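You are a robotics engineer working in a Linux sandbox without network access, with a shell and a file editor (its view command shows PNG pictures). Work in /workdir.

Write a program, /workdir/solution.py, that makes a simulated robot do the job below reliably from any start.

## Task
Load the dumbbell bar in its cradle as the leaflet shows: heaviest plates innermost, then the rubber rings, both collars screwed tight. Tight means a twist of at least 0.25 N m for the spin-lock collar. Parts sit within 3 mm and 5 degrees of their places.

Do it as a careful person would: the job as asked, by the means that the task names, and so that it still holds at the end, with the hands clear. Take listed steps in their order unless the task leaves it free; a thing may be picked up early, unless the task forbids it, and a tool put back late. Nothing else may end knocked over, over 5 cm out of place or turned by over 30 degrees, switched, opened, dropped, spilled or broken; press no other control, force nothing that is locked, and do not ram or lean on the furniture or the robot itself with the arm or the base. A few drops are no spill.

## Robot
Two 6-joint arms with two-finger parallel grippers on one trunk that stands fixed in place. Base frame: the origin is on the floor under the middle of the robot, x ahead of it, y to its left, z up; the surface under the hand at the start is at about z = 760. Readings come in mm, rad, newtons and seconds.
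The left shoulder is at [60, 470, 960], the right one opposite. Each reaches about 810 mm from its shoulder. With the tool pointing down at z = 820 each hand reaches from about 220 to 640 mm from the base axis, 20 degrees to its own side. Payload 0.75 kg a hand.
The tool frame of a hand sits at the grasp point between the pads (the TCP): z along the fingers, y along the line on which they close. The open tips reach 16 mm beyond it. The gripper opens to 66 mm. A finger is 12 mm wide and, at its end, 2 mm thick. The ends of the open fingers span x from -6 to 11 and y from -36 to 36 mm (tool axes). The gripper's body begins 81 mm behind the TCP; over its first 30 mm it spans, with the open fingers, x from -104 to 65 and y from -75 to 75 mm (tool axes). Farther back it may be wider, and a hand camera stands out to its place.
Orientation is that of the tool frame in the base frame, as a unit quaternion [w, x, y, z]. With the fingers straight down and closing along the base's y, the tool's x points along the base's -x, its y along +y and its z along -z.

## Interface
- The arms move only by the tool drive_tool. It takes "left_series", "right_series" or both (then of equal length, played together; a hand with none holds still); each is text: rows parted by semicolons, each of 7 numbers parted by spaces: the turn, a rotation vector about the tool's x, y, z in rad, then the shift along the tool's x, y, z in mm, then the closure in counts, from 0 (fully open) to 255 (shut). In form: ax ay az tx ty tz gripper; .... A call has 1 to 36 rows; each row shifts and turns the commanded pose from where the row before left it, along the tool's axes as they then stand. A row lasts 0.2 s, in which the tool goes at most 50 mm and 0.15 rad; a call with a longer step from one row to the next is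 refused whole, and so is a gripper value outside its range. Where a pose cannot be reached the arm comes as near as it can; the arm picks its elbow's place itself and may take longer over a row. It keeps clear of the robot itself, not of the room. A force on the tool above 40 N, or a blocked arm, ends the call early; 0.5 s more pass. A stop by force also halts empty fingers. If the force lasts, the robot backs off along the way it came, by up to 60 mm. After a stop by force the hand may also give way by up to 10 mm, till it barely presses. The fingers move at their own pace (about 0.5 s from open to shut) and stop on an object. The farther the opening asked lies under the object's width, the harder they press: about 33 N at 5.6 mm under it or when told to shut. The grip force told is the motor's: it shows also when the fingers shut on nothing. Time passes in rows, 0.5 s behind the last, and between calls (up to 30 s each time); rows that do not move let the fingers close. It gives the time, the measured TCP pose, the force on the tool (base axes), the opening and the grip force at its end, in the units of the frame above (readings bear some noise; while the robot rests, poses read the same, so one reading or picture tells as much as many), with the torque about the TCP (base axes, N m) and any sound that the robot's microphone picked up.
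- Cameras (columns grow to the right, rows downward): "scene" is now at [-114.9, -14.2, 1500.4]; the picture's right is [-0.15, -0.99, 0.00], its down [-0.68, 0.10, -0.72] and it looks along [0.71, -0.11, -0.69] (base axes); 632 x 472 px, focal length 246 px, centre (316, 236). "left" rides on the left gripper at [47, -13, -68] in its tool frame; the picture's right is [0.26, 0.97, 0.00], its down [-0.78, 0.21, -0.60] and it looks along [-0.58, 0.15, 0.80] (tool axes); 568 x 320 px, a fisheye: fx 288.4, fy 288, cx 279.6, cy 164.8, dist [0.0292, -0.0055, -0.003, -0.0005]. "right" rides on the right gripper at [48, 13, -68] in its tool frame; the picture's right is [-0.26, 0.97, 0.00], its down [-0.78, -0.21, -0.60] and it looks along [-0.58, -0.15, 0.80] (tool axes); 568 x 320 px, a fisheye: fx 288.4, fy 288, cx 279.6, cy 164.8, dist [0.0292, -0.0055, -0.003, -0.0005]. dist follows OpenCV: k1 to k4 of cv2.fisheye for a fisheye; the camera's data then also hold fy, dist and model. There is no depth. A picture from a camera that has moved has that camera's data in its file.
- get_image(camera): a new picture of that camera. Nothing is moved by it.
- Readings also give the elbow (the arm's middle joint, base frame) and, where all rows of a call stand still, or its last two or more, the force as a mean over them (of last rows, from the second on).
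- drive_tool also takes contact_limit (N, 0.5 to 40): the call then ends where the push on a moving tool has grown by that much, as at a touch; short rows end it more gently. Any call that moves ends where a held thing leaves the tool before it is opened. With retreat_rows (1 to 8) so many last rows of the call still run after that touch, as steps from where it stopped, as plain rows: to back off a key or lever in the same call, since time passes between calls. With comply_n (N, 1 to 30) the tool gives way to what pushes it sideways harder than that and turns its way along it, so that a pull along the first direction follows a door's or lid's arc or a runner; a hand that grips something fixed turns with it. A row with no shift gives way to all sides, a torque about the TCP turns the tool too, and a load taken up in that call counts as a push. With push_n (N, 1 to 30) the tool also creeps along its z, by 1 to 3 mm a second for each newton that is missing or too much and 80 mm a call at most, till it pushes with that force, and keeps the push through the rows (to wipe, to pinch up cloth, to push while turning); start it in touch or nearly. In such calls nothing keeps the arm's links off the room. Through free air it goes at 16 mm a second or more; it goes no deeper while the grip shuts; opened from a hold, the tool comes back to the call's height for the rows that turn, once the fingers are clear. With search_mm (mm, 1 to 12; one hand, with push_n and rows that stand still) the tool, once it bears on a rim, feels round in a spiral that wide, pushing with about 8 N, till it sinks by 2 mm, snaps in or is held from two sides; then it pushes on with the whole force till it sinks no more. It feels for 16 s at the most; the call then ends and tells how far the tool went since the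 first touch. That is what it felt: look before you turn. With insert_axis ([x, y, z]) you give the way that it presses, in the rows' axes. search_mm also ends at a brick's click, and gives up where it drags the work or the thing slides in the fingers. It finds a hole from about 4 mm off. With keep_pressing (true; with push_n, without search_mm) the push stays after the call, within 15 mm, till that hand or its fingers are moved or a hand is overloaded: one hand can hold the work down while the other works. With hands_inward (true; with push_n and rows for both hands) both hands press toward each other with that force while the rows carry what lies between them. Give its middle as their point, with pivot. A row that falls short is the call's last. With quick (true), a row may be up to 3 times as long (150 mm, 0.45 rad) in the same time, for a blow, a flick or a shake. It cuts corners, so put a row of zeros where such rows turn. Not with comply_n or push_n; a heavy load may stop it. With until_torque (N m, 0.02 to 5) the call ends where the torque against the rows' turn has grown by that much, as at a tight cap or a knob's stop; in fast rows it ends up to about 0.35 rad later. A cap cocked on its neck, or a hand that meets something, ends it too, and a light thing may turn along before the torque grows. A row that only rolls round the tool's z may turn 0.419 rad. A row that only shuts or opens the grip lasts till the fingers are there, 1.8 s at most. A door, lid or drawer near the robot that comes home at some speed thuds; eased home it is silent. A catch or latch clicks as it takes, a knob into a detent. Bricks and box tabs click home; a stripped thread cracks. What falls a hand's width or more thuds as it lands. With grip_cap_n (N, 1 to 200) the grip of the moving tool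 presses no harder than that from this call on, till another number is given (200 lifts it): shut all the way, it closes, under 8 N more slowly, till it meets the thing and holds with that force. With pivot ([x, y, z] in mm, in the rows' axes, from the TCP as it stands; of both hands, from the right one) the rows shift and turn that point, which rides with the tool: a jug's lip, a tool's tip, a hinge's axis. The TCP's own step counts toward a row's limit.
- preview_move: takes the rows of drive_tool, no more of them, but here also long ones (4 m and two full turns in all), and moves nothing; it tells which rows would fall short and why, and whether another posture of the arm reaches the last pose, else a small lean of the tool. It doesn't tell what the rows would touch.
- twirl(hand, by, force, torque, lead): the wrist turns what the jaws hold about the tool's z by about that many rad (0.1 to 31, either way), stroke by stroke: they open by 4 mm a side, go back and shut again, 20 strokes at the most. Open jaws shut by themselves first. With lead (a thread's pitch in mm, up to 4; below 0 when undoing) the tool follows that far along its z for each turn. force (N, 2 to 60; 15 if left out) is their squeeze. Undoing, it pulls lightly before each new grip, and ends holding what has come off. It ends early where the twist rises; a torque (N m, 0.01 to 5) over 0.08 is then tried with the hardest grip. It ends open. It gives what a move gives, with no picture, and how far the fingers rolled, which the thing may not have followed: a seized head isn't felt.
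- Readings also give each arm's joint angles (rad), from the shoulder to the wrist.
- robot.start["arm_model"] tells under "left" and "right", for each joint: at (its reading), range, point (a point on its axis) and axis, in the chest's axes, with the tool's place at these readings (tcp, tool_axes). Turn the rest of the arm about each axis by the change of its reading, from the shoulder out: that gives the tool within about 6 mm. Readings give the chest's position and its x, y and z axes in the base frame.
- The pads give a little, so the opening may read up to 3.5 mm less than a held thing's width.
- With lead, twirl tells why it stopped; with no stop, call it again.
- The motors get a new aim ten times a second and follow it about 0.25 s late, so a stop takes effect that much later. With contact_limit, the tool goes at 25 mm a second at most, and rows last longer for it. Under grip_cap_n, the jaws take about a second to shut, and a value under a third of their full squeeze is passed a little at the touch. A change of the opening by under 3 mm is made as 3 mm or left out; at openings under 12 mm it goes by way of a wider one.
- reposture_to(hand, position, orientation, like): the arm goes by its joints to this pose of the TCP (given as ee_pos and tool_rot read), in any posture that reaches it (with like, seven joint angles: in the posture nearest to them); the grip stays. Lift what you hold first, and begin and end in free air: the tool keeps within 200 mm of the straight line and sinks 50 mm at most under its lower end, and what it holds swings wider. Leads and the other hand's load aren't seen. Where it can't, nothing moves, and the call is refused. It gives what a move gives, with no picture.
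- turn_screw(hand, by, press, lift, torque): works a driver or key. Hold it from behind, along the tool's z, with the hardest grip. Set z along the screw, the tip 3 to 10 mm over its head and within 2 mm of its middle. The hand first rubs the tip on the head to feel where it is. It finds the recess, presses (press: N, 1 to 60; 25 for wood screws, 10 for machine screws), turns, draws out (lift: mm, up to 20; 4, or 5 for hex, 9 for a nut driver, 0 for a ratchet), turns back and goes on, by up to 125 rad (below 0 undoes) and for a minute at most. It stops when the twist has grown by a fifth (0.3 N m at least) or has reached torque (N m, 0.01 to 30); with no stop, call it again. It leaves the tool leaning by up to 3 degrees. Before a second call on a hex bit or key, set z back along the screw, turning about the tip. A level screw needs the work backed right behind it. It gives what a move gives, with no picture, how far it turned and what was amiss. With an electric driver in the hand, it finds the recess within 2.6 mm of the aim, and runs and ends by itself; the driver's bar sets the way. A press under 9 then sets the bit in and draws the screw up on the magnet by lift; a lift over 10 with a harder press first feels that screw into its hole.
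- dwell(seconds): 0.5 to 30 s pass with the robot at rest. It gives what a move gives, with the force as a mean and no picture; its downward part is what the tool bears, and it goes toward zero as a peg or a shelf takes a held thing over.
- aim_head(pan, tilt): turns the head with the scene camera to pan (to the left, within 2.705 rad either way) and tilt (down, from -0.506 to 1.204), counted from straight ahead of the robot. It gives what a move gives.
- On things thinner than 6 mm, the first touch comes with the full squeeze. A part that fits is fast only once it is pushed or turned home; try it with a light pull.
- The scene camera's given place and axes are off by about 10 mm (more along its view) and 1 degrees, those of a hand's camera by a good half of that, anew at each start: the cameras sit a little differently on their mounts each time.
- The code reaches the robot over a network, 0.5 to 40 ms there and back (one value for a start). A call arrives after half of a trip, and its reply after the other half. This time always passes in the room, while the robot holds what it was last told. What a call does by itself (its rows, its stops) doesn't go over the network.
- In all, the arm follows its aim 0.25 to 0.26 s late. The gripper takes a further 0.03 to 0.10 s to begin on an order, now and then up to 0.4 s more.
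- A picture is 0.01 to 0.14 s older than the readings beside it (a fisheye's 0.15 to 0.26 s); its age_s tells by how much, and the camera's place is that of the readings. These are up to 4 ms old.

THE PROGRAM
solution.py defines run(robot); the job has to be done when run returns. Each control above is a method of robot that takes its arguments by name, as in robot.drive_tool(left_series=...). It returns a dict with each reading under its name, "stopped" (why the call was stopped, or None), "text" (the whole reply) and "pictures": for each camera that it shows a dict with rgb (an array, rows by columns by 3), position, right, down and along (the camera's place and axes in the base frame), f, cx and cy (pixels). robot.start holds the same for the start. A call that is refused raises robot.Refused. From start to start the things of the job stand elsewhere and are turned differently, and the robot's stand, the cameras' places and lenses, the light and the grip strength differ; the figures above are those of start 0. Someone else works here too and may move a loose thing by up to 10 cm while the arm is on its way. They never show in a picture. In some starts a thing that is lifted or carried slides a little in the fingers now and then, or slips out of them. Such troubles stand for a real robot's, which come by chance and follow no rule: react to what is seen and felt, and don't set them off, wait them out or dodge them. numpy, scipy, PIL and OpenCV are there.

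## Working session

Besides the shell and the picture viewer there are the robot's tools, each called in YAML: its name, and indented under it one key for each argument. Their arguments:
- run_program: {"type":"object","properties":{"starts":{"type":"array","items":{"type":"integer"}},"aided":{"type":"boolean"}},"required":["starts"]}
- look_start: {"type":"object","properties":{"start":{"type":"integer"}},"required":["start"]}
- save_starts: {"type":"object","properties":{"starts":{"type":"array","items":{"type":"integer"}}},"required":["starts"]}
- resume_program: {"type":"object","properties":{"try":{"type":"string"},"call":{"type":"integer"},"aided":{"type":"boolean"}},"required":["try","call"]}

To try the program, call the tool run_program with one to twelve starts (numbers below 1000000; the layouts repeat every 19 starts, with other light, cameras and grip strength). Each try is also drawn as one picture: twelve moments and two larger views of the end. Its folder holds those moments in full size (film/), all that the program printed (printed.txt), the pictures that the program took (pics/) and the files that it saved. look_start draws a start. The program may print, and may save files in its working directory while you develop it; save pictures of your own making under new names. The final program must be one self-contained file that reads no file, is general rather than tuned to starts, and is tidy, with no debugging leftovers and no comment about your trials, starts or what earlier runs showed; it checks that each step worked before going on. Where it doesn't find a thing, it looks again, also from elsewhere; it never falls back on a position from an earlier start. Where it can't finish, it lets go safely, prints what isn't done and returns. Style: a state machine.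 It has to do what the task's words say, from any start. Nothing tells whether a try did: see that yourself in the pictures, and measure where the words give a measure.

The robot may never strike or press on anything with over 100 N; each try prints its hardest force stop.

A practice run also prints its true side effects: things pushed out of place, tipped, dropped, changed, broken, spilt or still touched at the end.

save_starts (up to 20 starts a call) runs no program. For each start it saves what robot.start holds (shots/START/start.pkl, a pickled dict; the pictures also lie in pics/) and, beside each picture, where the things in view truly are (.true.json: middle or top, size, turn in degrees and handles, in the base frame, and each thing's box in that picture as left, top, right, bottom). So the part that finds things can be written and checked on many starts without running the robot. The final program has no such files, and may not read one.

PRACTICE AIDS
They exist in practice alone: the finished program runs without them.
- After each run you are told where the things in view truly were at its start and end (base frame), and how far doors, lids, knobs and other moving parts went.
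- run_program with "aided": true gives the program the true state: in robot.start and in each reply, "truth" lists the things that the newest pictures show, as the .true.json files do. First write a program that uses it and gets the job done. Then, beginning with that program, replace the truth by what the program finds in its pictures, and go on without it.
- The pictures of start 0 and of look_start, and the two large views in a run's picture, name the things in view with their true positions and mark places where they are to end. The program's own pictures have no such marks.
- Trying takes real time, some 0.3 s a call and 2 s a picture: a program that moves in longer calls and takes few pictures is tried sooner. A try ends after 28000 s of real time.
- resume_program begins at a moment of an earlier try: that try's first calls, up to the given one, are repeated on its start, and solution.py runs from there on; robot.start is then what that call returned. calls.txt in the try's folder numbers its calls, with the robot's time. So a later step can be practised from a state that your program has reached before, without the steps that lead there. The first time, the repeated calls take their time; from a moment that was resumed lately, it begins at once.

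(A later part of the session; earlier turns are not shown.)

```bash
cd /workdir && ls dev && wc -l dev/p*.py dev/zz_dev.py && cat dev/mk.sh
```

```text
data.py
ex1.py
fing.pkl
lag.py
lg.py
mk.sh
old
old3
out.txt
p0_head.py
p1_motion.py
p2_things.py
p3a_fit.py
p3b_looks.py
p3c_eyes.py
p4_job.py
sheet.py
t3_truth.py
tl.py
vz.py
x1.py
x10.py
x11.py
x12.py
x13.py
x14.py
x2.py
x3.py
x4.py
x5.py
x6.py
x7.py
x8.py
x9.py
zz_dev.py
   64 dev/p0_head.py
  190 dev/p1_motion.py
  120 dev/p2_things.py
  242 dev/p3a_fit.py
  110 dev/p3b_looks.py
  141 dev/p3c_eyes.py
  405 dev/p4_job.py
  110 dev/zz_dev.py
 1382 total
#!/bin/bash
# mk.sh dev|final [RESUME tuple] [extra.py]
cd /workdir/dev
cat p0_head.py p1_motion.py p2_things.py p3a_fit.py p3b_looks.py p3c_eyes.py p4_job.py | grep -v "DEBUG" > ../solution.py
[ "$1" = dev ] && cat zz_dev.py $3 >> ../solution.py
[ -n "$2" ] && echo "RESUME = $2" >> ../solution.py
python3 -m py_compile ../solution.py; python3 -m pyflakes ../solution.py 2>/dev/null | head
```

```bash
cd /workdir && cat dev/p0_head.py dev/p1_motion.py
```

```text
"""Load a spin-lock dumbbell bar: plates by weight, rubber rings, then both collars screwed tight.

Lengths are in mm, angles in rad unless a name says degrees, forces in N.
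"""
from dataclasses import dataclass, field

import cv2
import numpy as np
from scipy.ndimage import correlate1d, gaussian_filter1d, maximum_filter1d
from scipy.spatial.transform import Rotation

UP = np.array([0.0, 0.0, 1.0])
ORIGIN = np.zeros(3)


class Trouble(Exception):
    """A step did not work out."""


# ---------------------------------------------------------------- geometry

def norm(v):
    return float(np.linalg.norm(v))


def unit(v):
    return np.asarray(v, float) / norm(v)


def across(v, axis):
    """The part of v that is square to a unit axis."""
    return v - axis * (v @ axis)


def rotation(vector):
    return cv2.Rodrigues(np.asarray(vector, float))[0]


def rotation_vector(matrix):
    return Rotation.from_matrix(matrix).as_rotvec()


def turn_onto(a, b):
    """The smallest rotation that takes direction a onto direction b."""
    axis = np.cross(a, b)
    return rotation(axis * np.arctan2(norm(axis), a @ b) / max(norm(axis), 1e-12))


def side_grip(axis, pitch_degrees):
    """Tool axes with the jaws closing along `axis` and the fingers pitched forward from straight down."""
    pitch = np.radians(pitch_degrees)
    ahead = unit(np.cross(axis, UP))
    z = ahead * np.sin(pitch) + np.cross(axis, ahead) * np.cos(pitch)
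    return np.column_stack([np.cross(axis, z), axis, z])


def fork_grip(outward, lean_degrees):
    """Tool axes with the jaws closing across the bar, leaning in from its end, camera outermost."""
    lean = np.radians(lean_degrees)
    up = unit(across(UP, outward))
    z = -outward * np.sin(lean) - up * np.cos(lean)
    x = outward * np.cos(lean) - up * np.sin(lean)
    return np.column_stack([x, np.cross(z, x), z])


# ---------------------------------------------------------------- arms

class Chain:
    """Kinematics of one arm, from the model that the robot gives."""

    def __init__(self, model, chest):
        self.live = [i for i, axis in enumerate(model["axis"]) if norm(axis) > 0.5]
        self.zero = np.array(model["at"])[self.live]
        self.range = np.array(model["range"])[self.live]
        self.points = np.array(model["point"])[self.live] + chest
        self.axes = np.array([unit(model["axis"][i]) for i in self.live])
        self.tcp = np.array(model["tcp"]) + chest
        self.tool = Rotation.from_matrix(np.array(model["tool_axes"]).T).as_matrix()

    def forward(self, q, spot=ORIGIN):
        """Place of a point that rides with the tool, the tool's axes, and the Jacobian there."""
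        turn, shift, axes, points = np.eye(3), ORIGIN, [], []
        for axis, point, angle in zip(self.axes, self.points, q - self.zero):
            axes.append(turn @ axis)
            points.append(turn @ point + shift)
            turn = turn @ rotation(axis * angle)
            shift = points[-1] - turn @ point
        tool = turn @ self.tool
        place = turn @ self.tcp + shift + tool @ spot
        axes = np.array(axes)
        return place, tool, np.vstack([np.cross(axes, place - np.array(points)).T, axes.T])

    def inverse(self, place, tool, q, spot=ORIGIN, shoulder=None):
        """Joints near q for that pose, or None. With the shoulder held, the tool's axes give way."""
        q = np.array(q, float)
        weights = np.repeat([1.0, 200.0 if shoulder is None else 20.0], 3) / 200
        if shoulder is not None:
            q[1] = shoulder
        for _ in range(60):
            at, axes, jacobian = self.forward(q, spot)
            error = np.r_[place - at, rotation_vector(tool @ axes.T)] * weights
            jacobian = jacobian * weights[:, None]
            if shoulder is not None:
                jacobian[:, 1] = 0
            step = np.linalg.solve(jacobian.T @ jacobian + 1e-5 * np.eye(6), jacobian.T @ error)
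            if np.abs(step).max() < 2e-5:
                break
            q = np.clip(q + step * min(1, 0.3 / np.abs(step).max()), *self.range.T)
        return q if norm(error if shoulder is None else error[:3]) < 0.005 else None


class Arm:
    """One arm. Its joints are soft and stick, so each is aimed past its goal by what it will lag."""

    STIFFNESS = np.array([60.0, 200.0, 230.0, 50.0, 100.0, 9.5])     # N m / rad
    FRICTION = np.array([2.0, 13.0, 8.0, 3.0, 3.0, 5.0]) / 1000      # lag that friction causes
    LIFT_LIMIT = 4.0                                                 # N m of load that the shoulder can raise

    def __init__(self, cell, name):
        self.cell, self.name = cell, name
        self.chain = Chain(cell.reply["arm_model"][name], np.array(cell.reply["chest position"]))
        self.aim = self.q
        self.bias, self.friction, self.way = np.zeros(6), self.FRICTION.copy(), np.zeros(6)
        self.spread = np.array([np.diag([0.01, 0.3 * lag]) ** 2 for lag in self.FRICTION])
        self.closure = 0
        self.weight, self.spot = 0.0, ORIGIN

    def reading(self, key):
        return self.cell.reply[f"{self.name}_{key}"]

    @property
    def q(self):
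        """Joint angles, refined by the more finely given place of the tool."""
        q = np.array(self.reading("joint angles"))[self.chain.live]
        place, _, jacobian = self.chain.forward(q)
        linear = jacobian[:3]
        return q + linear.T @ np.linalg.solve(linear @ linear.T + 4e3 * np.eye(3), self.reading("ee_pos") - place)

    @property
    def width(self):
        return self.reading("grip_width")

    def pose(self, spot=ORIGIN):
        return self.chain.forward(self.q, spot)[:2]

    def flex(self, q, force, spot):
        """How far the aim has to lead the joints for the tool to exert that force."""
        return self.chain.forward(q, spot)[2][:3].T @ force / 1000 / self.STIFFNESS

    def lead(self, q, way):
        return self.bias + self.flex(q, self.weight * UP, self.spot) + self.friction * way

    def send(self, aims, rest=1, **options):
        """Play a list of joint aims as rows."""
        rows, (place, tool, _) = [], self.chain.forward(self.aim)
        for aim in aims:
            end, end_tool, _ = self.chain.forward(aim)
            count = int(max(norm(end - place) / 40, np.abs(aim - self.aim).max() / 0.2,
                            norm(rotation_vector(tool.T @ end_tool)) / 0.13)) + 1
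            for q in np.linspace(self.aim, aim, count + 1)[1:]:
                end, end_tool, _ = self.chain.forward(q)
                rows.append(np.r_[rotation_vector(tool.T @ end_tool), tool.T @ (end - place)])
                place, tool = end, end_tool
            self.aim = aim
        rows += [np.zeros(6)] * rest
        lines = [" ".join(f"{v:.6f}" for v in row) + f" {self.closure}" for row in rows]
        for first in range(0, len(lines), 36):
            series = {f"{self.name}_series": "; ".join(lines[first:first + 36])}
            reply = self.cell.call("drive_tool", **series, **options)
            if reply["stopped"] or "commanded pose is now" in reply["text"] or "out of reach" in reply["text"]:
                self.aim, self.way = self.q, np.zeros(6)
                raise Trouble(f"the {self.name} arm was stopped: {reply['stopped'] or 'out of reach'}")

    def solve(self, place, tool, q, spot=ORIGIN):
        """Joints for a pose, without asking the shoulder to raise more than it can."""
        goal = self.chain.inverse(place, tool, q, spot)
        reach = norm((place - self.chain.points[0])[:2])
        if goal is not None and goal[1] < q[1] and self.weight * reach / 1000 > self.LIFT_LIMIT:
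            goal = self.chain.inverse(place, tool, q, spot, shoulder=q[1])
        if goal is None:
            raise Trouble(f"the {self.name} arm cannot reach {np.round(place)}")
        return goal

    def follow(self, path):
        """Move through joint goals in free air, and learn the joints' lag from where they come to rest."""
        start = last = self.q
        aims = []
        for q in path:
            self.way = np.where(np.abs(q - last) > 7e-4, np.sign(q - last), self.way)
            aims.append(q + self.lead(q, self.way))
            last = q
        self.send(aims)
        now = self.q
        surprise = self.aim - now - self.lead(now, self.way)
        for joint in np.flatnonzero((np.abs(now - start) > 1e-3) | (np.abs(last - start) > 1e-3)):
            spread, blend = self.spread[joint], np.array([1.0, self.way[joint]])
            spread += np.diag([2e-3 + 0.01 * min(np.abs(last - start).max(), 0.6), 6e-4]) ** 2
            gain = spread @ blend / (blend @ spread @ blend + 2.5e-3 ** 2)
            spread -= np.outer(gain, blend @ spread)
            self.bias[joint] += gain[0] * surprise[joint]
            self.friction[joint] = max(self.friction[joint] + gain[1] * surprise[joint], 1e-3)

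    def move(self, place, tool=None, spot=ORIGIN, pace=30.0, within=None):
        """Take a point that rides with the tool straight to a place; `within` asks for that accuracy."""
        q = self.q
        start, axes, _ = self.chain.forward(q, spot)
        tool = axes if tool is None else tool
        twist = rotation_vector(tool @ axes.T)
        count = int(max(norm(place - start) / pace, norm(twist) / 0.11)) + 1
        path = []
        for share in np.linspace(0, 1, count + 1)[1:]:
            q = self.solve(start + share * (place - start), rotation(share * twist) @ axes, q, spot)
            path.append(q)
        self.follow(path)
        for _ in range(4 if within else 0):
            if norm(self.pose(spot)[0] - place) < within:
                break
            self.follow([self.solve(place, tool, self.q, spot)])

    def shift(self, step, **options):
        self.move(self.pose()[0] + step, **options)

    def press(self, place, tool, spot, force):
        """Aim at a pose that lies at or near a touch, and add a force there."""
        q = self.solve(place, tool, self.q, spot)
        onward = np.linalg.lstsq(self.chain.forward(q, spot)[2], np.r_[unit(force), ORIGIN], rcond=None)[0]
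        self.way = np.clip((q - self.q + 2 * onward) / 1.5e-3, -1, 1)
        self.send([q + self.lead(q, self.way) + self.flex(q, force, spot)], rest=0)

    def roll(self, q, angle, force):
        """Roll the tool about its z from the joints q while pushing; gives the twist that it then exerts."""
        _, tool, jacobian = self.chain.forward(q)
        self.way = np.r_[np.zeros(5), np.sign(jacobian[3:, 5] @ tool[:, 2])]
        self.send([q + self.way * angle + self.lead(q, self.way) + self.flex(q, force, ORIGIN)], rest=0)
        return -tool[:, 2] @ self.reading("moment")

    def relax(self):
        """Aim where the arm is, so that it presses on nothing."""
        q = self.q
        self.way = np.zeros(6)
        self.send([q + self.lead(q, self.way)])

    def jaws(self, opening, wait=True):
        self.closure = int(np.clip(round((66 - opening) / 0.259), 0, 255))
        if wait:
            self.send([], rest=4)

    def anchor(self):
        """Make the robot's commanded pose and the aim kept here the same."""
        self.aim = self.q
        place, tool, _ = self.chain.forward(self.aim)
        self.cell.call("reposture_to", hand=self.name, position=place.tolist(),
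                       orientation=np.roll(Rotation.from_matrix(tool).as_quat(), 1).tolist())
```

```bash
cd /workdir && cat dev/p2_things.py dev/p3a_fit.py dev/p3b_looks.py
```

```text
# ---------------------------------------------------------------- the things of the job

BAR_HALF = 148.0          # from the bar's middle to either tip
BAR_RADIUS = 12.5
HOLE = 13.5               # radius of the hole in a plate or ring
FLANGE = 75.0             # from the bar's middle to the face that the first plate rests on
THREAD_START = 140.0      # where a collar's middle stops sliding and has to be turned
THREAD_PITCH = 2.0
TABLE = 760.0
BAR_HEIGHT = TABLE + 90.0
HOLDER_FLOOR = TABLE + 9.0


@dataclass(frozen=True)
class Kind:
    name: str
    look: str
    radius: float
    thickness: float
    mass: float           # kg
    spot: tuple           # where its middle sits in the tool frame when it is held
    home: float           # its middle's distance from the bar's middle when loaded
    short: float          # how far from home the fingers have to let go of it
    support: float = 0.5  # how much of its outline a picture has to bear out


RED = Kind("1 kg plate", "red", 64.0, 10.0, 1.0, (18, 0, 40), 80.0, 2.0)
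BLUE = Kind("0.75 kg plate", "blue", 56.5, 10.0, 0.75, (16, 0, 35), 90.0, 27.0)
YELLOW = Kind("0.5 kg plate", "yellow", 46.5, 10.0, 0.5, (10, 0, 33), 100.0, 24.0)
GREEN = Kind("0.25 kg plate", "green", 34.0, 10.0, 0.25, (4, 0, 33), 110.0, 20.0)
RING = Kind("rubber ring", "black", 24.5, 5.0, 0.01, (3, 0, 32), 117.5, 16.0, 0.6)
COLLAR = Kind("collar", "chrome", 27.5, 20.0, 0.15, (-3.5, 0, 3.5), 130.0, 8.0, 0.56)
PLATES = (RED, BLUE, YELLOW, GREEN)
ORDER = (*PLATES, RING, COLLAR)


@dataclass
class Part:
    """A loose part as last seen; its normal points away from the bar's middle."""
    kind: Kind
    centre: np.ndarray
    normal: np.ndarray

    def well_held(self):
        """Whether a part given in the tool frame is held surely and with its hole free."""
        x, _, z = self.centre
        fingertips = np.hypot(max(abs(x - 3) - 5, 0), z - 16)
        return (norm(self.centre - self.kind.spot) < 10
                and (self.kind is COLLAR or HOLE < fingertips < self.kind.radius - 3))


@dataclass
class End:
    """One end of the bar with the arm that serves it; tip and axis are as that arm's camera sees them."""
    arm: Arm
    side: int
    outward: np.ndarray = None
    tip: np.ndarray = None
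    axis: np.ndarray = None
    roll: float = 0.0                               # how far its collar is turned
    waiting: dict = field(default_factory=dict)     # kind -> Part still in the holder
    loaded: dict = field(default_factory=dict)      # kind -> its middle's distance from the bar's middle

    @property
    def outermost(self):
        return next(reversed(self.loaded), None)

    @property
    def slack(self):
        """How far the outermost part is from home."""
        return self.loaded[self.outermost] - self.outermost.home if self.loaded else 0.0

    def point(self, distance):
        """The point on the bar's axis at that distance from its middle."""
        return self.tip + self.outward * (distance - BAR_HALF)

    def distance(self, point):
        return BAR_HALF + (point - self.tip) @ self.outward

    def close_up(self):
        """Where the outermost part has been pushed against others, these have gone along."""
        limit = np.inf
        for kind in reversed(self.loaded):
            self.loaded[kind] = max(min(self.loaded[kind], limit - kind.thickness / 2), kind.home)
            limit = self.loaded[kind] - kind.thickness / 2

    def bears(self, point):
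        """Whether a thing seen about there is part of the bar's load."""
        return self.distance(point) < BAR_HALF + 10 and norm(across(point - self.tip, self.outward)[:2]) < 70

    def note_row(self, plates):
        """Note plates seen in the holder; the parts not yet seen are presumed in the middle of their row."""
        if not plates:
            return
        inner, outer = (pick(plates, key=lambda plate: self.distance(plate.centre)).centre for pick in (min, max))
        row = across(outer - inner, UP)
        normal = unit(row) if norm(row) > 80 else self.outward
        for kind in ORDER:
            middle = across(inner + outer, UP) / 2 + UP * (HOLDER_FLOOR + kind.radius)
            self.waiting.setdefault(kind, Part(kind, middle, normal))
        self.waiting.update({plate.kind: Part(plate.kind, plate.centre, normal) for plate in plates})


class Cell:
    """The robot, with its newest readings."""

    def __init__(self, robot):
        self.robot, self.reply = robot, robot.start

    def call(self, control, **arguments):
        try:
            self.reply = getattr(self.robot, control)(**arguments)
        except self.robot.Refused as refusal:
            raise Trouble(f"{control} was refused: {refusal}") from refusal
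        return self.reply

    def picture(self, camera):
        return self.robot.get_image(camera=camera)["pictures"][camera]


# ---------------------------------------------------------------- fitting outlines to pictures

HUES = {"red": (357, 10, 0.45), "blue": (222, 18, 0.4), "yellow": (46, 7, 0.7), "green": (128, 30, 0.35)}
SAMPLE = 0.5              # pixels between the samples along an outline's normal


def ramp(values, low, high):
    return np.clip((values - low) / (high - low), 0, 1)


class View:
    """A picture with its camera."""

    def __init__(self, picture):
        self.rgb = np.asarray(picture["rgb"], np.float32)
        self.origin = np.array(picture["position"], float)
        self.axes = Rotation.from_matrix([picture[key] for key in ("right", "down", "along")]).as_matrix()
        self.focal = np.array([picture["f"], picture.get("fy", picture["f"])])
        self.centre = np.array([picture["cx"], picture["cy"]]) - 0.5
        self.lens = np.array(picture["dist"], float) if picture.get("model") == "fisheye" else None
        self.blocked = np.zeros(self.rgb.shape[:2], np.uint8)
        hue, saturation, value = cv2.split(cv2.cvtColor(cv2.GaussianBlur(self.rgb, (0, 0), 0.7), cv2.COLOR_RGB2HSV))
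        value /= np.percentile(value, 85)
        wooden = (np.abs(hue - 35) < 15) & (saturation > 0.12) & (value > 0.6)
        wood = np.median(saturation[wooden]) if wooden.any() else 0.35
        paleness = np.where(np.abs(hue - 35) < 30, ramp(-saturation / wood, -0.7, -0.4), ramp(-saturation, -0.4, -0.3))
        self.likeness = {"black": ramp(-value, -0.5, -0.25) * ramp(-saturation * value, -0.14, -0.07),
                         "chrome": (paleness * ramp(value, 0.2, 0.35)).astype(np.float32)}
        for colour, (middle, width, least) in HUES.items():
            self.likeness[colour] = (ramp(-np.abs((hue - middle + 180) % 360 - 180), -1.6 * width, -width)
                                     * ramp(saturation, least - 0.15, least) * ramp(saturation * value, 0.03, 0.08))

    def project(self, points):
        local = (points - self.origin) @ self.axes.T
        if self.lens is None:
            return self.centre + self.focal * local[..., :2] / np.maximum(local[..., 2:], 1.0)
        radius = np.linalg.norm(local[..., :2], axis=-1, keepdims=True) + 1e-9
        angle = np.arctan2(radius, local[..., 2:])
        bent = angle * np.polyval([*self.lens[::-1], 1.0], np.minimum(angle, 1.4) ** 2)
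        return self.centre + self.focal * local[..., :2] * bent / radius

    def ray(self, pixel):
        flat = (pixel - self.centre) / self.focal
        if self.lens is None:
            return unit([*flat, 1.0]) @ self.axes
        angle = norm(flat) / np.polyval([*self.lens[::-1], 1.0], norm(flat) ** 2)
        return np.r_[flat / (norm(flat) + 1e-9) * np.sin(angle), np.cos(angle)] @ self.axes

    def patches(self, look, height, size):
        """Where things at that height stand, if they are the patches of that look that are about `size` across."""
        mask = ((self.likeness[look] > 0.25) & (self.blocked == 0)).astype(np.uint8)
        mask = cv2.morphologyEx(mask, cv2.MORPH_CLOSE, np.ones((5, 5), np.uint8))
        _, _, boxes, middles = cv2.connectedComponentsWithStats(mask)
        places = []
        for box, middle in zip(boxes[1:], middles[1:]):
            ray = self.ray(middle)
            distance = (height - self.origin[2]) / min(ray[2], -0.1)
            if 0.45 < max(box[2:4]) * distance / self.focal[0] / size < 1.7:
                places.append(self.origin + ray * distance)
        return places

    def block(self, shapes):
        """Leave out the part of the picture that these shapes cover."""
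        for shape in shapes:
            self.blocked |= shape.cover(self, self.project(shape.points(shape.outline(self))))

    def shows(self, pixels):
        within = ((pixels >= 2) & (pixels < np.array(self.rgb.shape[1::-1]) - 3)).all(axis=-1)
        return within & (self.sample(self.blocked, pixels.reshape(len(pixels), -1, 2)) == 0).reshape(within.shape)

    @staticmethod
    def sample(image, pixels):
        return cv2.remap(image, pixels.astype(np.float32), None, cv2.INTER_LINEAR, borderMode=cv2.BORDER_REPLICATE)


@dataclass
class Solid:
    """A convex solid, given by its corners. It hides what is listed after it, but for a window."""
    corners: np.ndarray
    look: str = None          # a colour, "metal" or "thread"; None if its outline is not to be fitted
    window: np.ndarray = None
    half = 0.0

    def outline(self, view):
        """Its outline as blends of neighbouring corners, evenly spaced in the picture."""
        rays = self.corners - view.origin
        rays /= np.linalg.norm(rays, axis=1, keepdims=True)
        flat = rays @ turn_onto(UP, unit(rays.mean(axis=0)))
        flat = (flat[:, :2] / np.maximum(flat[:, 2:], 0.05)).astype(np.float32)
        hull = cv2.convexHull(flat, returnPoints=False)[:, 0]
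        after = np.roll(hull, -1)
        ends = np.r_[0, np.cumsum(np.linalg.norm(rays[hull] - rays[after], axis=1))] * view.focal[0]
        marks = np.linspace(0, ends[-1], max(int(ends[-1] / 4), 32), endpoint=False)
        index = np.searchsorted(ends, marks, side="right") - 1
        return hull[index], after[index], ((marks - ends[index]) / np.diff(ends)[index])[:, None]

    def points(self, outline):
        first, second, share = outline
        return self.corners[first] * (1 - share) + self.corners[second] * share

    def cover(self, view, pixels):
        mask = np.zeros(view.rgb.shape[:2], np.uint8)
        cv2.fillPoly(mask, [np.clip(pixels, -2000, 2000).round().astype(np.int32)], 255)
        if self.window is not None:
            cv2.fillPoly(mask, [view.project(self.window).round().astype(np.int32)], 0)
        return cv2.dilate(mask, np.ones((5, 5), np.uint8))


@dataclass
class Curve:
    """A line on a surface: any "metal" edge, or the middle of a bright "rib" that reaches `half` to either side."""
    corners: np.ndarray
    look: str = "metal"
    half: np.ndarray = 0.0

    def outline(self, view):
        return slice(None)

    def points(self, outline):
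        return self.corners

    def cover(self, view, pixels):
        return np.uint8(0)


def evidence_along(view, look, pixels, normals, offsets, half):
    """For each outline pixel and each offset along its outward normal: how well the picture fits there, 0 to 1."""
    spots = pixels[:, None] + normals[:, None] * offsets[:, None]
    tangents = normals[:, None, ::-1] * [1, -1]

    def strips(places):
        sides = np.linspace(-8, 8, 11) if look == "thread" else (-1.5, 0, 1.5)
        return np.log(np.array([view.sample(view.rgb, places + tangents * side) for side in sides]) + 25)

    def gradient(places):
        return gaussian_filter1d(strips(places).mean(axis=0), 0.8 / SAMPLE, axis=1, order=1) / SAMPLE

    if look == "rib":
        rise, fall = (np.maximum(side * gradient(spots - side * (normals * half)[:, None]), 0) for side in (1, -1))
        slope = np.sqrt((rise * fall).sum(axis=2))
    else:
        slope = np.linalg.norm(gradient(spots), axis=2)
    crest = slope * np.exp(-30 * (1 - slope / (maximum_filter1d(slope, 5, axis=1) + 1e-6)))
    evidence = crest / (crest + 0.08) * ramp(slope, 0.01, 0.03) * view.shows(spots)
    if look in ("metal", "chrome", "rib"):
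        evidence *= slope / (maximum_filter1d(slope, 17, axis=1) + 1e-6)
    if look == "thread":
        inside = ramp(np.abs(np.diff(strips(spots).mean(axis=3), axis=0)).mean(axis=0), 0.02, 0.06)
    elif look in view.likeness:
        inside = view.sample(view.likeness[look], spots)
    else:
        return evidence
    drop = correlate1d(inside, np.r_[np.ones(6), np.zeros(7), -np.ones(6)] / 6, axis=1, mode="nearest")
    if look == "chrome":
        return evidence * (0.35 + 0.65 * ramp(drop, 0.05, 0.5))
    return evidence * (0.2 + 0.8 * ramp(drop, 0.05, 0.5)) * ramp(drop, -0.4, -0.1)


def trace(view, build, values, spread, reach):
    """For each visible outline pixel: how far it moves per unit of each spread, its evidence, and its look."""
    if DEBUG is not None: DEBUG.clear()
    nudged = [build(values + 0.01 * row) for row in np.diag(spread)]
    offsets = np.arange(-reach, reach + SAMPLE / 2, SAMPLE)
    hidden = np.zeros(view.rgb.shape[:2], np.uint8)
    slopes, evidence, looks = [np.zeros((0, len(values)))], [np.zeros((0, len(offsets)))], []
    for number, shape in enumerate(build(values)):
        outline = shape.outline(view)
        pixels = view.project(shape.points(outline))
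        seen = view.shows(pixels) & (view.sample(hidden, pixels[None])[0] == 0)
        if shape.look and seen.any():
            normals = np.gradient(pixels, axis=0)[:, ::-1] * [1, -1]
            normals /= np.linalg.norm(normals, axis=1, keepdims=True) + 1e-9
            moved = np.array([view.project(other[number].points(outline)) - pixels for other in nudged])
            slopes.append((moved * normals).sum(axis=2).T[seen] * 100)
            half = np.linalg.norm(view.project(shape.points(outline) + shape.half) - pixels, axis=1, keepdims=True)
            evidence.append(evidence_along(view, shape.look, pixels[seen], normals[seen], offsets, half[seen]))
            looks += [shape.look] * seen.sum()
            if DEBUG is not None: DEBUG.append(pixels[seen])
        hidden |= shape.cover(view, pixels)
    return np.vstack(slopes), np.vstack(evidence), np.array(looks)


@dataclass
class Fit:
    values: np.ndarray
    merit: float = -np.inf
    hits: np.ndarray = None   # per visible outline pixel: whether the picture bears it out
    looks: np.ndarray = None

    def support(self, *looks):
        """The share of the visible outline (of these looks) that the picture bears out."""
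        hits = self.hits[np.isin(self.looks, looks)] if looks else self.hits
        return hits.sum() / (len(hits) + 3)


def improve(view, build, spread, values, reach, blurs):
    """Scatter a swarm of guesses round the values, rank them and pull them onto the nearest edges, at each blur."""
    slopes, evidence, looks = trace(view, build, values, spread, reach)
    if len(looks) < 12:
        return Fit(values, -np.inf, np.zeros(len(looks), bool), looks)
    state, identity, dice = values / spread, np.eye(len(spread)), np.random.default_rng(0)
    rows, offsets = np.arange(len(looks)), np.arange(evidence.shape[1]) * SAMPLE - reach

    def look_up(table, steps):
        columns = np.rint((steps @ slopes.T + reach) / SAMPLE).astype(np.int32)
        return table[rows, np.clip(columns, 0, len(offsets) - 1)]

    def merit(mass, steps):
        return 0.25 * look_up(np.log1p(mass / 0.03), steps).sum(axis=1) - 0.5 * ((state + steps) ** 2).sum(axis=1)

    steps = np.zeros((1, len(spread)))
    for blur in blurs:
        mass, moment = (gaussian_filter1d(table, blur / SAMPLE, axis=1, mode="constant") * blur
                        for table in (evidence, evidence * offsets))
        fineness = np.linalg.cholesky(identity + slopes.T @ slopes / len(looks) / (2.2 * blur) ** 2)
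        scatter = dice.standard_normal((700, len(spread))) @ np.linalg.inv(fineness)
        guesses = steps[dice.integers(len(steps), size=len(scatter))] + scatter
        steps = np.vstack([steps, guesses[np.argsort(-merit(mass, guesses))[:40]]])
        for _ in range(4):
            near = look_up(mass, steps)
            weights = near / (near + 0.03) * 0.25 / blur ** 2
            stiffness = (weights[:, None, :] * slopes.T) @ slopes + identity
            pull = (weights * look_up(moment, steps) / (near + 1e-6)) @ slopes - state
            steps = np.linalg.solve(stiffness, pull[..., None])[..., 0]
        steps = steps[np.argsort(-merit(mass, steps))]
        steps = steps[np.sort(np.unique(np.rint(steps @ fineness * 2), axis=0, return_index=True)[1])[:10]]
    return Fit((state + steps[0]) * spread, merit(mass, steps)[0], look_up(mass, steps)[0] > 0.04, looks)


def fit_outlines(view, build, spread):
    """The values, each within about its spread of zero, at which the shapes build(values) best fit the picture.

    The first three values shift the shapes; where they may be far off, several starts are tried.
    """
    spread = np.asarray(spread, float)
    starts = [row * side for row in np.diag(spread)[:3] for side in (1, -1) if row.max() > 2.5]
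    fits = []
    for start in [0 * spread, *starts]:
        rough = improve(view, build, spread, start, 28, (4.5, 3, 2, 1.3))
        fits.append(improve(view, build, spread, rough.values, 12, (2, 1.3, 0.9)))
    return improve(view, build, spread, max(fits, key=lambda fit: fit.merit).values, 6, (1.0, 0.8))

# ---------------------------------------------------------------- how the things look

RIB_PITCH = 6.34          # of the rings that stand for the thread
ROUND = np.linspace(0, 2 * np.pi, 48, endpoint=False)


def square_axes(axis):
    """A level direction and an upward one, both square to the axis."""
    level = unit(np.cross(axis, UP))
    return level, np.cross(level, axis)


def circle(centre, axis, radius, angles=ROUND):
    level, upward = square_axes(axis)
    return centre + (radius * np.cos(angles))[:, None] * level + (radius * np.sin(angles))[:, None] * upward


def drum(centre, axis, radius, thickness, bevel=1.2):
    half = thickness / 2
    profile = ((-half, radius - bevel), (bevel - half, radius), (half - bevel, radius), (half, radius - bevel))
    return np.vstack([circle(centre + axis * along, axis, size) for along, size in profile])


def displaced(centre, axis, values):
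    """A centre and an axis after a shift (first three values) and a tilt (next two)."""
    level, upward = square_axes(axis)
    return centre + values[:3], unit(axis + values[3] * level + values[4] * upward)


def facing(view, centre, axis, radius):
    """The angle round an axis that faces the camera, and how far to either side a cylinder's mantle shows."""
    level, upward = square_axes(axis)
    toward = view.origin - centre
    return np.arctan2(toward @ upward, toward @ level), np.arccos(min(radius / norm(across(toward, axis)), 1))


FINGER_END = ((16, (-1.8, 7.8), (0, 2)), (-25, (-17, 15.6), (4.3, 21.4)))
FINGER_ROOT = ((-14, (-13, 14), (2.5, 17)), (-30, (-20, 19), (3, 36)), (-60, (-25, 22), (3, 48)))


def finger_corners(sections, width):
    """The corners of both fingers in the tool frame, from their spans in x and y at some z."""
    return [np.array([(x, side * (width / 2 + y), z) for z, xs, ys in sections for x in xs for y in ys])
            for side in (1, -1)]


def part_shapes(view, kind, centre, axis, roll=0.0):
    """The shapes of a part; its axis points away from the bar's middle."""
    if kind is not COLLAR:
        face = centre + axis * np.sign((view.origin - centre) @ axis) * kind.thickness / 2
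        nearest, sweep = facing(view, centre, axis, kind.radius)
        rim = circle(face, axis, kind.radius - 1.2, nearest + np.linspace(-sweep, sweep, 30))
        return [Curve(circle(face, axis, HOLE, ROUND[::2])), Curve(rim, "metal" if sweep > 0.5 else None),
                Solid(drum(centre, axis, kind.radius, kind.thickness), kind.look)]
    angles = np.linspace(0, 2 * np.pi, 84, endpoint=False)
    star = circle(centre, axis, 25.3 - 2.35 * np.cos(6 * (angles - roll)), angles)
    sides = np.cross(axis, np.roll(star, -1, axis=0) - np.roll(star, 1, axis=0))
    rays = view.origin - star
    shown = (sides * rays).sum(axis=1) / np.linalg.norm(sides, axis=1) / np.linalg.norm(rays, axis=1)
    star = star + axis * (3.0 - 4.6 * np.tanh(8 * shown))[:, None]
    near, far = (circle(centre + axis * along, axis, 13.0) for along in (10, -10))
    return [Curve(near, kind.look), Curve(star, kind.look), Solid(star, window=near), Curve(far), Solid(star, window=far)]


def tip_shapes(view, tip, axis, free, girth):
    """The shapes of the bare length `free` at the bar's tip."""
    front, sweep = facing(view, tip, axis, BAR_RADIUS)
    end_on = unit(view.origin - tip) @ axis
    face = front + np.linspace(-1, 1, 36) * (1.5 + 1.55 * ramp(end_on, 0, 0.1))
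    shapes = [Curve(circle(tip, axis, 10.5, face)),
              Curve(circle(tip, axis, 5.8, ROUND[::2]), "metal" if end_on > 0.4 else None),
              Curve(circle(tip - axis * 2, axis, BAR_RADIUS), "metal" if end_on > 0.8 else None)]
    for depth in RIB_PITCH * np.arange(1, 11):
        rib = circle(tip - axis * depth, axis, BAR_RADIUS, front + np.linspace(-0.7, 0.7, 11) * sweep)
        shapes.append(Curve(rib, "rib" if depth < free - 2 and end_on < 0.8 else None, axis * 1.45))
    for side in (1, -1):
        flank = circle(tip, axis, 12.0 + girth, np.array([front + side * sweep]))
        flank = flank - axis * np.linspace(free - 4, 4, 30)[::side, None]
        shapes.append(Curve(flank, "thread" if free > 15 and end_on < 0.8 else None))
    return shapes + [Solid(drum(tip - axis * free / 2, axis, BAR_RADIUS, free))]


def bar_shapes(view, tip, axis, loaded, girth=0.0, roll=0.0):
    """The shapes of one end of the bar with its load (kind -> distance), as seen from beyond its tip."""
    def at(distance):
        return tip + axis * (distance - BAR_HALF)

    covered = max([FLANGE] + [distance + kind.thickness / 2 for kind, distance in loaded.items()])
    shapes = tip_shapes(view, tip, axis, max(BAR_HALF - covered, 3.0), girth)
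    for kind, distance in reversed(loaded.items()):
        if kind is COLLAR:
            bore, star, cover, _, _ = part_shapes(view, kind, at(distance), axis, roll)
            shapes = [bore, star] + shapes + [Solid(cover.corners)]
        else:
            shapes += part_shapes(view, kind, at(distance) - UP * 0.8, axis)
    return shapes + [Solid(drum(at(FLANGE - 4), axis, 21.5, 8.0), "metal")]


def cradle_shapes(view, middle, axis):
    """The shapes of the cradle under a bar with that middle, nearest first."""
    frame = np.array([axis, *square_axes(axis)])

    def block(along, width, height):
        corners = np.array([(a, w, h) for a in along for w in (-width, width) for h in height])
        return Solid(middle + corners @ frame, "black")

    toward = np.sign((view.origin - middle) @ axis)
    posts = [block((side * 55, side * 66), 24.5, (-73, 14)) for side in (toward, -toward)]
    return [Solid(drum(middle, axis, 14.0, 2 * FLANGE)), *posts, block((-66, 66), 80, (-90, -73))]
```

```bash
cd /workdir && cat dev/p3c_eyes.py
```

```text
# ---------------------------------------------------------------- finding the things

class HandView(View):
    """A hand camera's picture, placed by where the camera really sits on the hand."""

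    def __init__(self, picture, given, true, width):
        super().__init__(picture)
        self.tool = self.axes.T @ given[1]
        self.tcp = self.origin - self.tool @ given[0]
        self.origin, self.axes = self.tcp + self.tool @ true[0], true[1] @ self.tool.T
        self.fingers = [Solid(self.tcp + corners @ self.tool.T)
                        for sections in (FINGER_END, FINGER_ROOT) for corners in finger_corners(sections, width)]


def fit_part(view, part, spread, tilt):
    """The part as the picture shows it near its presumed pose, and the picture's support for that."""
    def build(values):
        return part_shapes(view, part.kind, *displaced(part.centre, part.normal, values), values[5])

    fit = fit_outlines(view, build, [*np.broadcast_to(spread, 3), *np.broadcast_to(tilt, 2), 0.06])
    return Part(part.kind, *displaced(part.centre, part.normal, fit.values)), fit.support(part.kind.look)


def search_part(view, end, part, reach):
    """The part of that kind that stands upright in this end's holder within `reach` of where it was, or None."""
    kind = part.kind
    places = [place for place in view.patches(kind.look, HOLDER_FLOOR + kind.radius, 2 * kind.radius)
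              if norm((place - part.centre)[:2]) < reach and end.distance(place) > 0 and not end.bears(place)]
    places.sort(key=lambda place: norm(place - part.centre))
    if kind is COLLAR:
        places = [place + part.normal * along for place in places[:3] for along in (0, 15)]
    fits = [fit_part(view, Part(kind, place, part.normal), (9, 9, 6), (0.08, 0.03)) for place in places[:6]]
    found, support = max(fits, key=lambda fit: fit[1], default=(None, 0.0))
    return found if support > kind.support else None


class Eyes:
    """Keeps what is known of the things up to date from pictures; raises Trouble where it cannot see them."""

    def __init__(self, cell):
        self.cell, self.mounts = cell, {}

    def calibrate(self, arm):
        """Find where a hand's camera really sits, from the outlines of the fingers."""
        errors = []
        for opening in (30, 48, 66):
            arm.jaws(opening)
            view, (tcp, tool) = View(self.cell.picture(arm.name)), arm.pose()
            view.origin, view.axes = origin, axes = tool.T @ (view.origin - tcp), view.axes @ tool

            def build(values):
                return [Solid((corners - origin) @ rotation(values[3:]).T + origin + values[:3], "black")
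                        for corners in finger_corners(FINGER_END, arm.width)]

            fit = fit_outlines(view, build, [5, 4, 7, 0.008, 0.008, 0.008])
            if fit.support() > 0.45:
                errors.append(fit.values)
        if not errors:
            raise Trouble(f"the {arm.name} camera does not show the fingers")
        shift, turn = np.median(errors, axis=0).reshape(2, 3)
        self.mounts[arm.name] = (origin, axes), (origin - shift @ rotation(turn), axes @ rotation(turn))

    def look(self, arm):
        view = HandView(self.cell.picture(arm.name), *self.mounts[arm.name], arm.width)
        view.block(view.fingers)
        return view

    def survey(self, ends):
        """Place the bar and the plates roughly, by the head's camera."""
        view, left = View(self.cell.picture("scene")), np.array([0.0, 1.0, 0.0])
        best, middle, axis = 0.35, None, None
        for place in view.patches("black", TABLE + 25, 180):
            place[2] = BAR_HEIGHT
            fit = fit_outlines(view, lambda values: cradle_shapes(view, *displaced(place, left, values)),
                               [15, 15, 4, 0.1, 0.01])
            if fit.support() > best:
                best, (middle, axis) = fit.support(), displaced(place, left, fit.values)
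        if middle is None:
            raise Trouble("the head's camera does not show the cradle")
        for end in ends:
            end.outward = end.axis = unit(across(axis, UP)) * end.side
            end.tip = middle + end.outward * BAR_HALF
            plates = [search_part(view, end, Part(kind, end.point(BAR_HALF + 100), end.outward), 400)
                      for kind in PLATES if kind not in end.loaded]
            end.note_row([plate for plate in plates if plate])

    def find(self, end, part):
        """Look for a part in its holder from afar; gives None if it does not show."""
        return search_part(self.look(end.arm), end, part, 190)

    def refine(self, end, part, spread, tilt):
        """Look at a part in its holder from near by."""
        found, support = fit_part(self.look(end.arm), part, spread, tilt)
        if support < part.kind.support:
            raise Trouble(f"the {end.arm.name} {part.kind.name} is no longer where it was")
        return found

    @staticmethod
    def fit_held(view, held):
        """Fit a held part, given and found in the tool frame; it may have slid down in the fingers."""
        kind, fingers, down = held.kind, view.blocked, unit(view.tool.T @ -UP * [1, 0, 1])
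        view.blocked = fingers if kind is COLLAR else np.zeros_like(fingers)
        tilt = 0.05 if kind is COLLAR else 0.012
        best, found = 0.45, None
        for slid in (0, 8, 16, 24, 32):
            def pose(values):
                return displaced(view.tcp + view.tool @ (held.centre + down * slid + values[:3]),
                                 view.tool @ held.normal, np.r_[ORIGIN, values[3:]])

            fit = fit_outlines(view, lambda values: part_shapes(view, kind, *pose(values), values[5]),
                               [3.0, 0.6, 3.0, tilt, tilt, 0.06])
            if fit.support() > best:
                best, found = fit.support(), Part(kind, *pose(fit.values))
            if best > 0.52:
                break
        view.blocked = fingers
        if found is None:
            raise Trouble(f"the {kind.name} is not to be seen in the hand")
        view.block(part_shapes(view, kind, found.centre, found.normal)[2:])
        return Part(kind, view.tool.T @ (found.centre - view.tcp), view.tool.T @ found.normal)

    @staticmethod
    def fit_bar(view, end, spread, slack, cradle=False):
        """Fit one end of the bar; its load may have moved along it by about `slack`."""
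        def pose(values):
            loaded = {kind: distance + moved for (kind, distance), moved in zip(end.loaded.items(), values[7:])}
            return *displaced(end.tip, end.axis, values), loaded

        def build(values):
            tip, axis, loaded = pose(values)
            shapes = bar_shapes(view, tip, axis, loaded, values[5], end.roll + values[6])
            return shapes + (cradle_shapes(view, tip - axis * BAR_HALF, axis) if cradle else [])

        tilt = min(0.008 * spread, 0.05)
        fit = fit_outlines(view, build, [*[spread] * 3, tilt, tilt, 0.3, 0.1, *np.broadcast_to(slack, len(end.loaded))])
        if fit.support() < 0.5:
            raise Trouble(f"the {end.arm.name} end of the bar is not where it was")
        end.tip, end.axis, end.loaded = pose(fit.values)
        return fit
```

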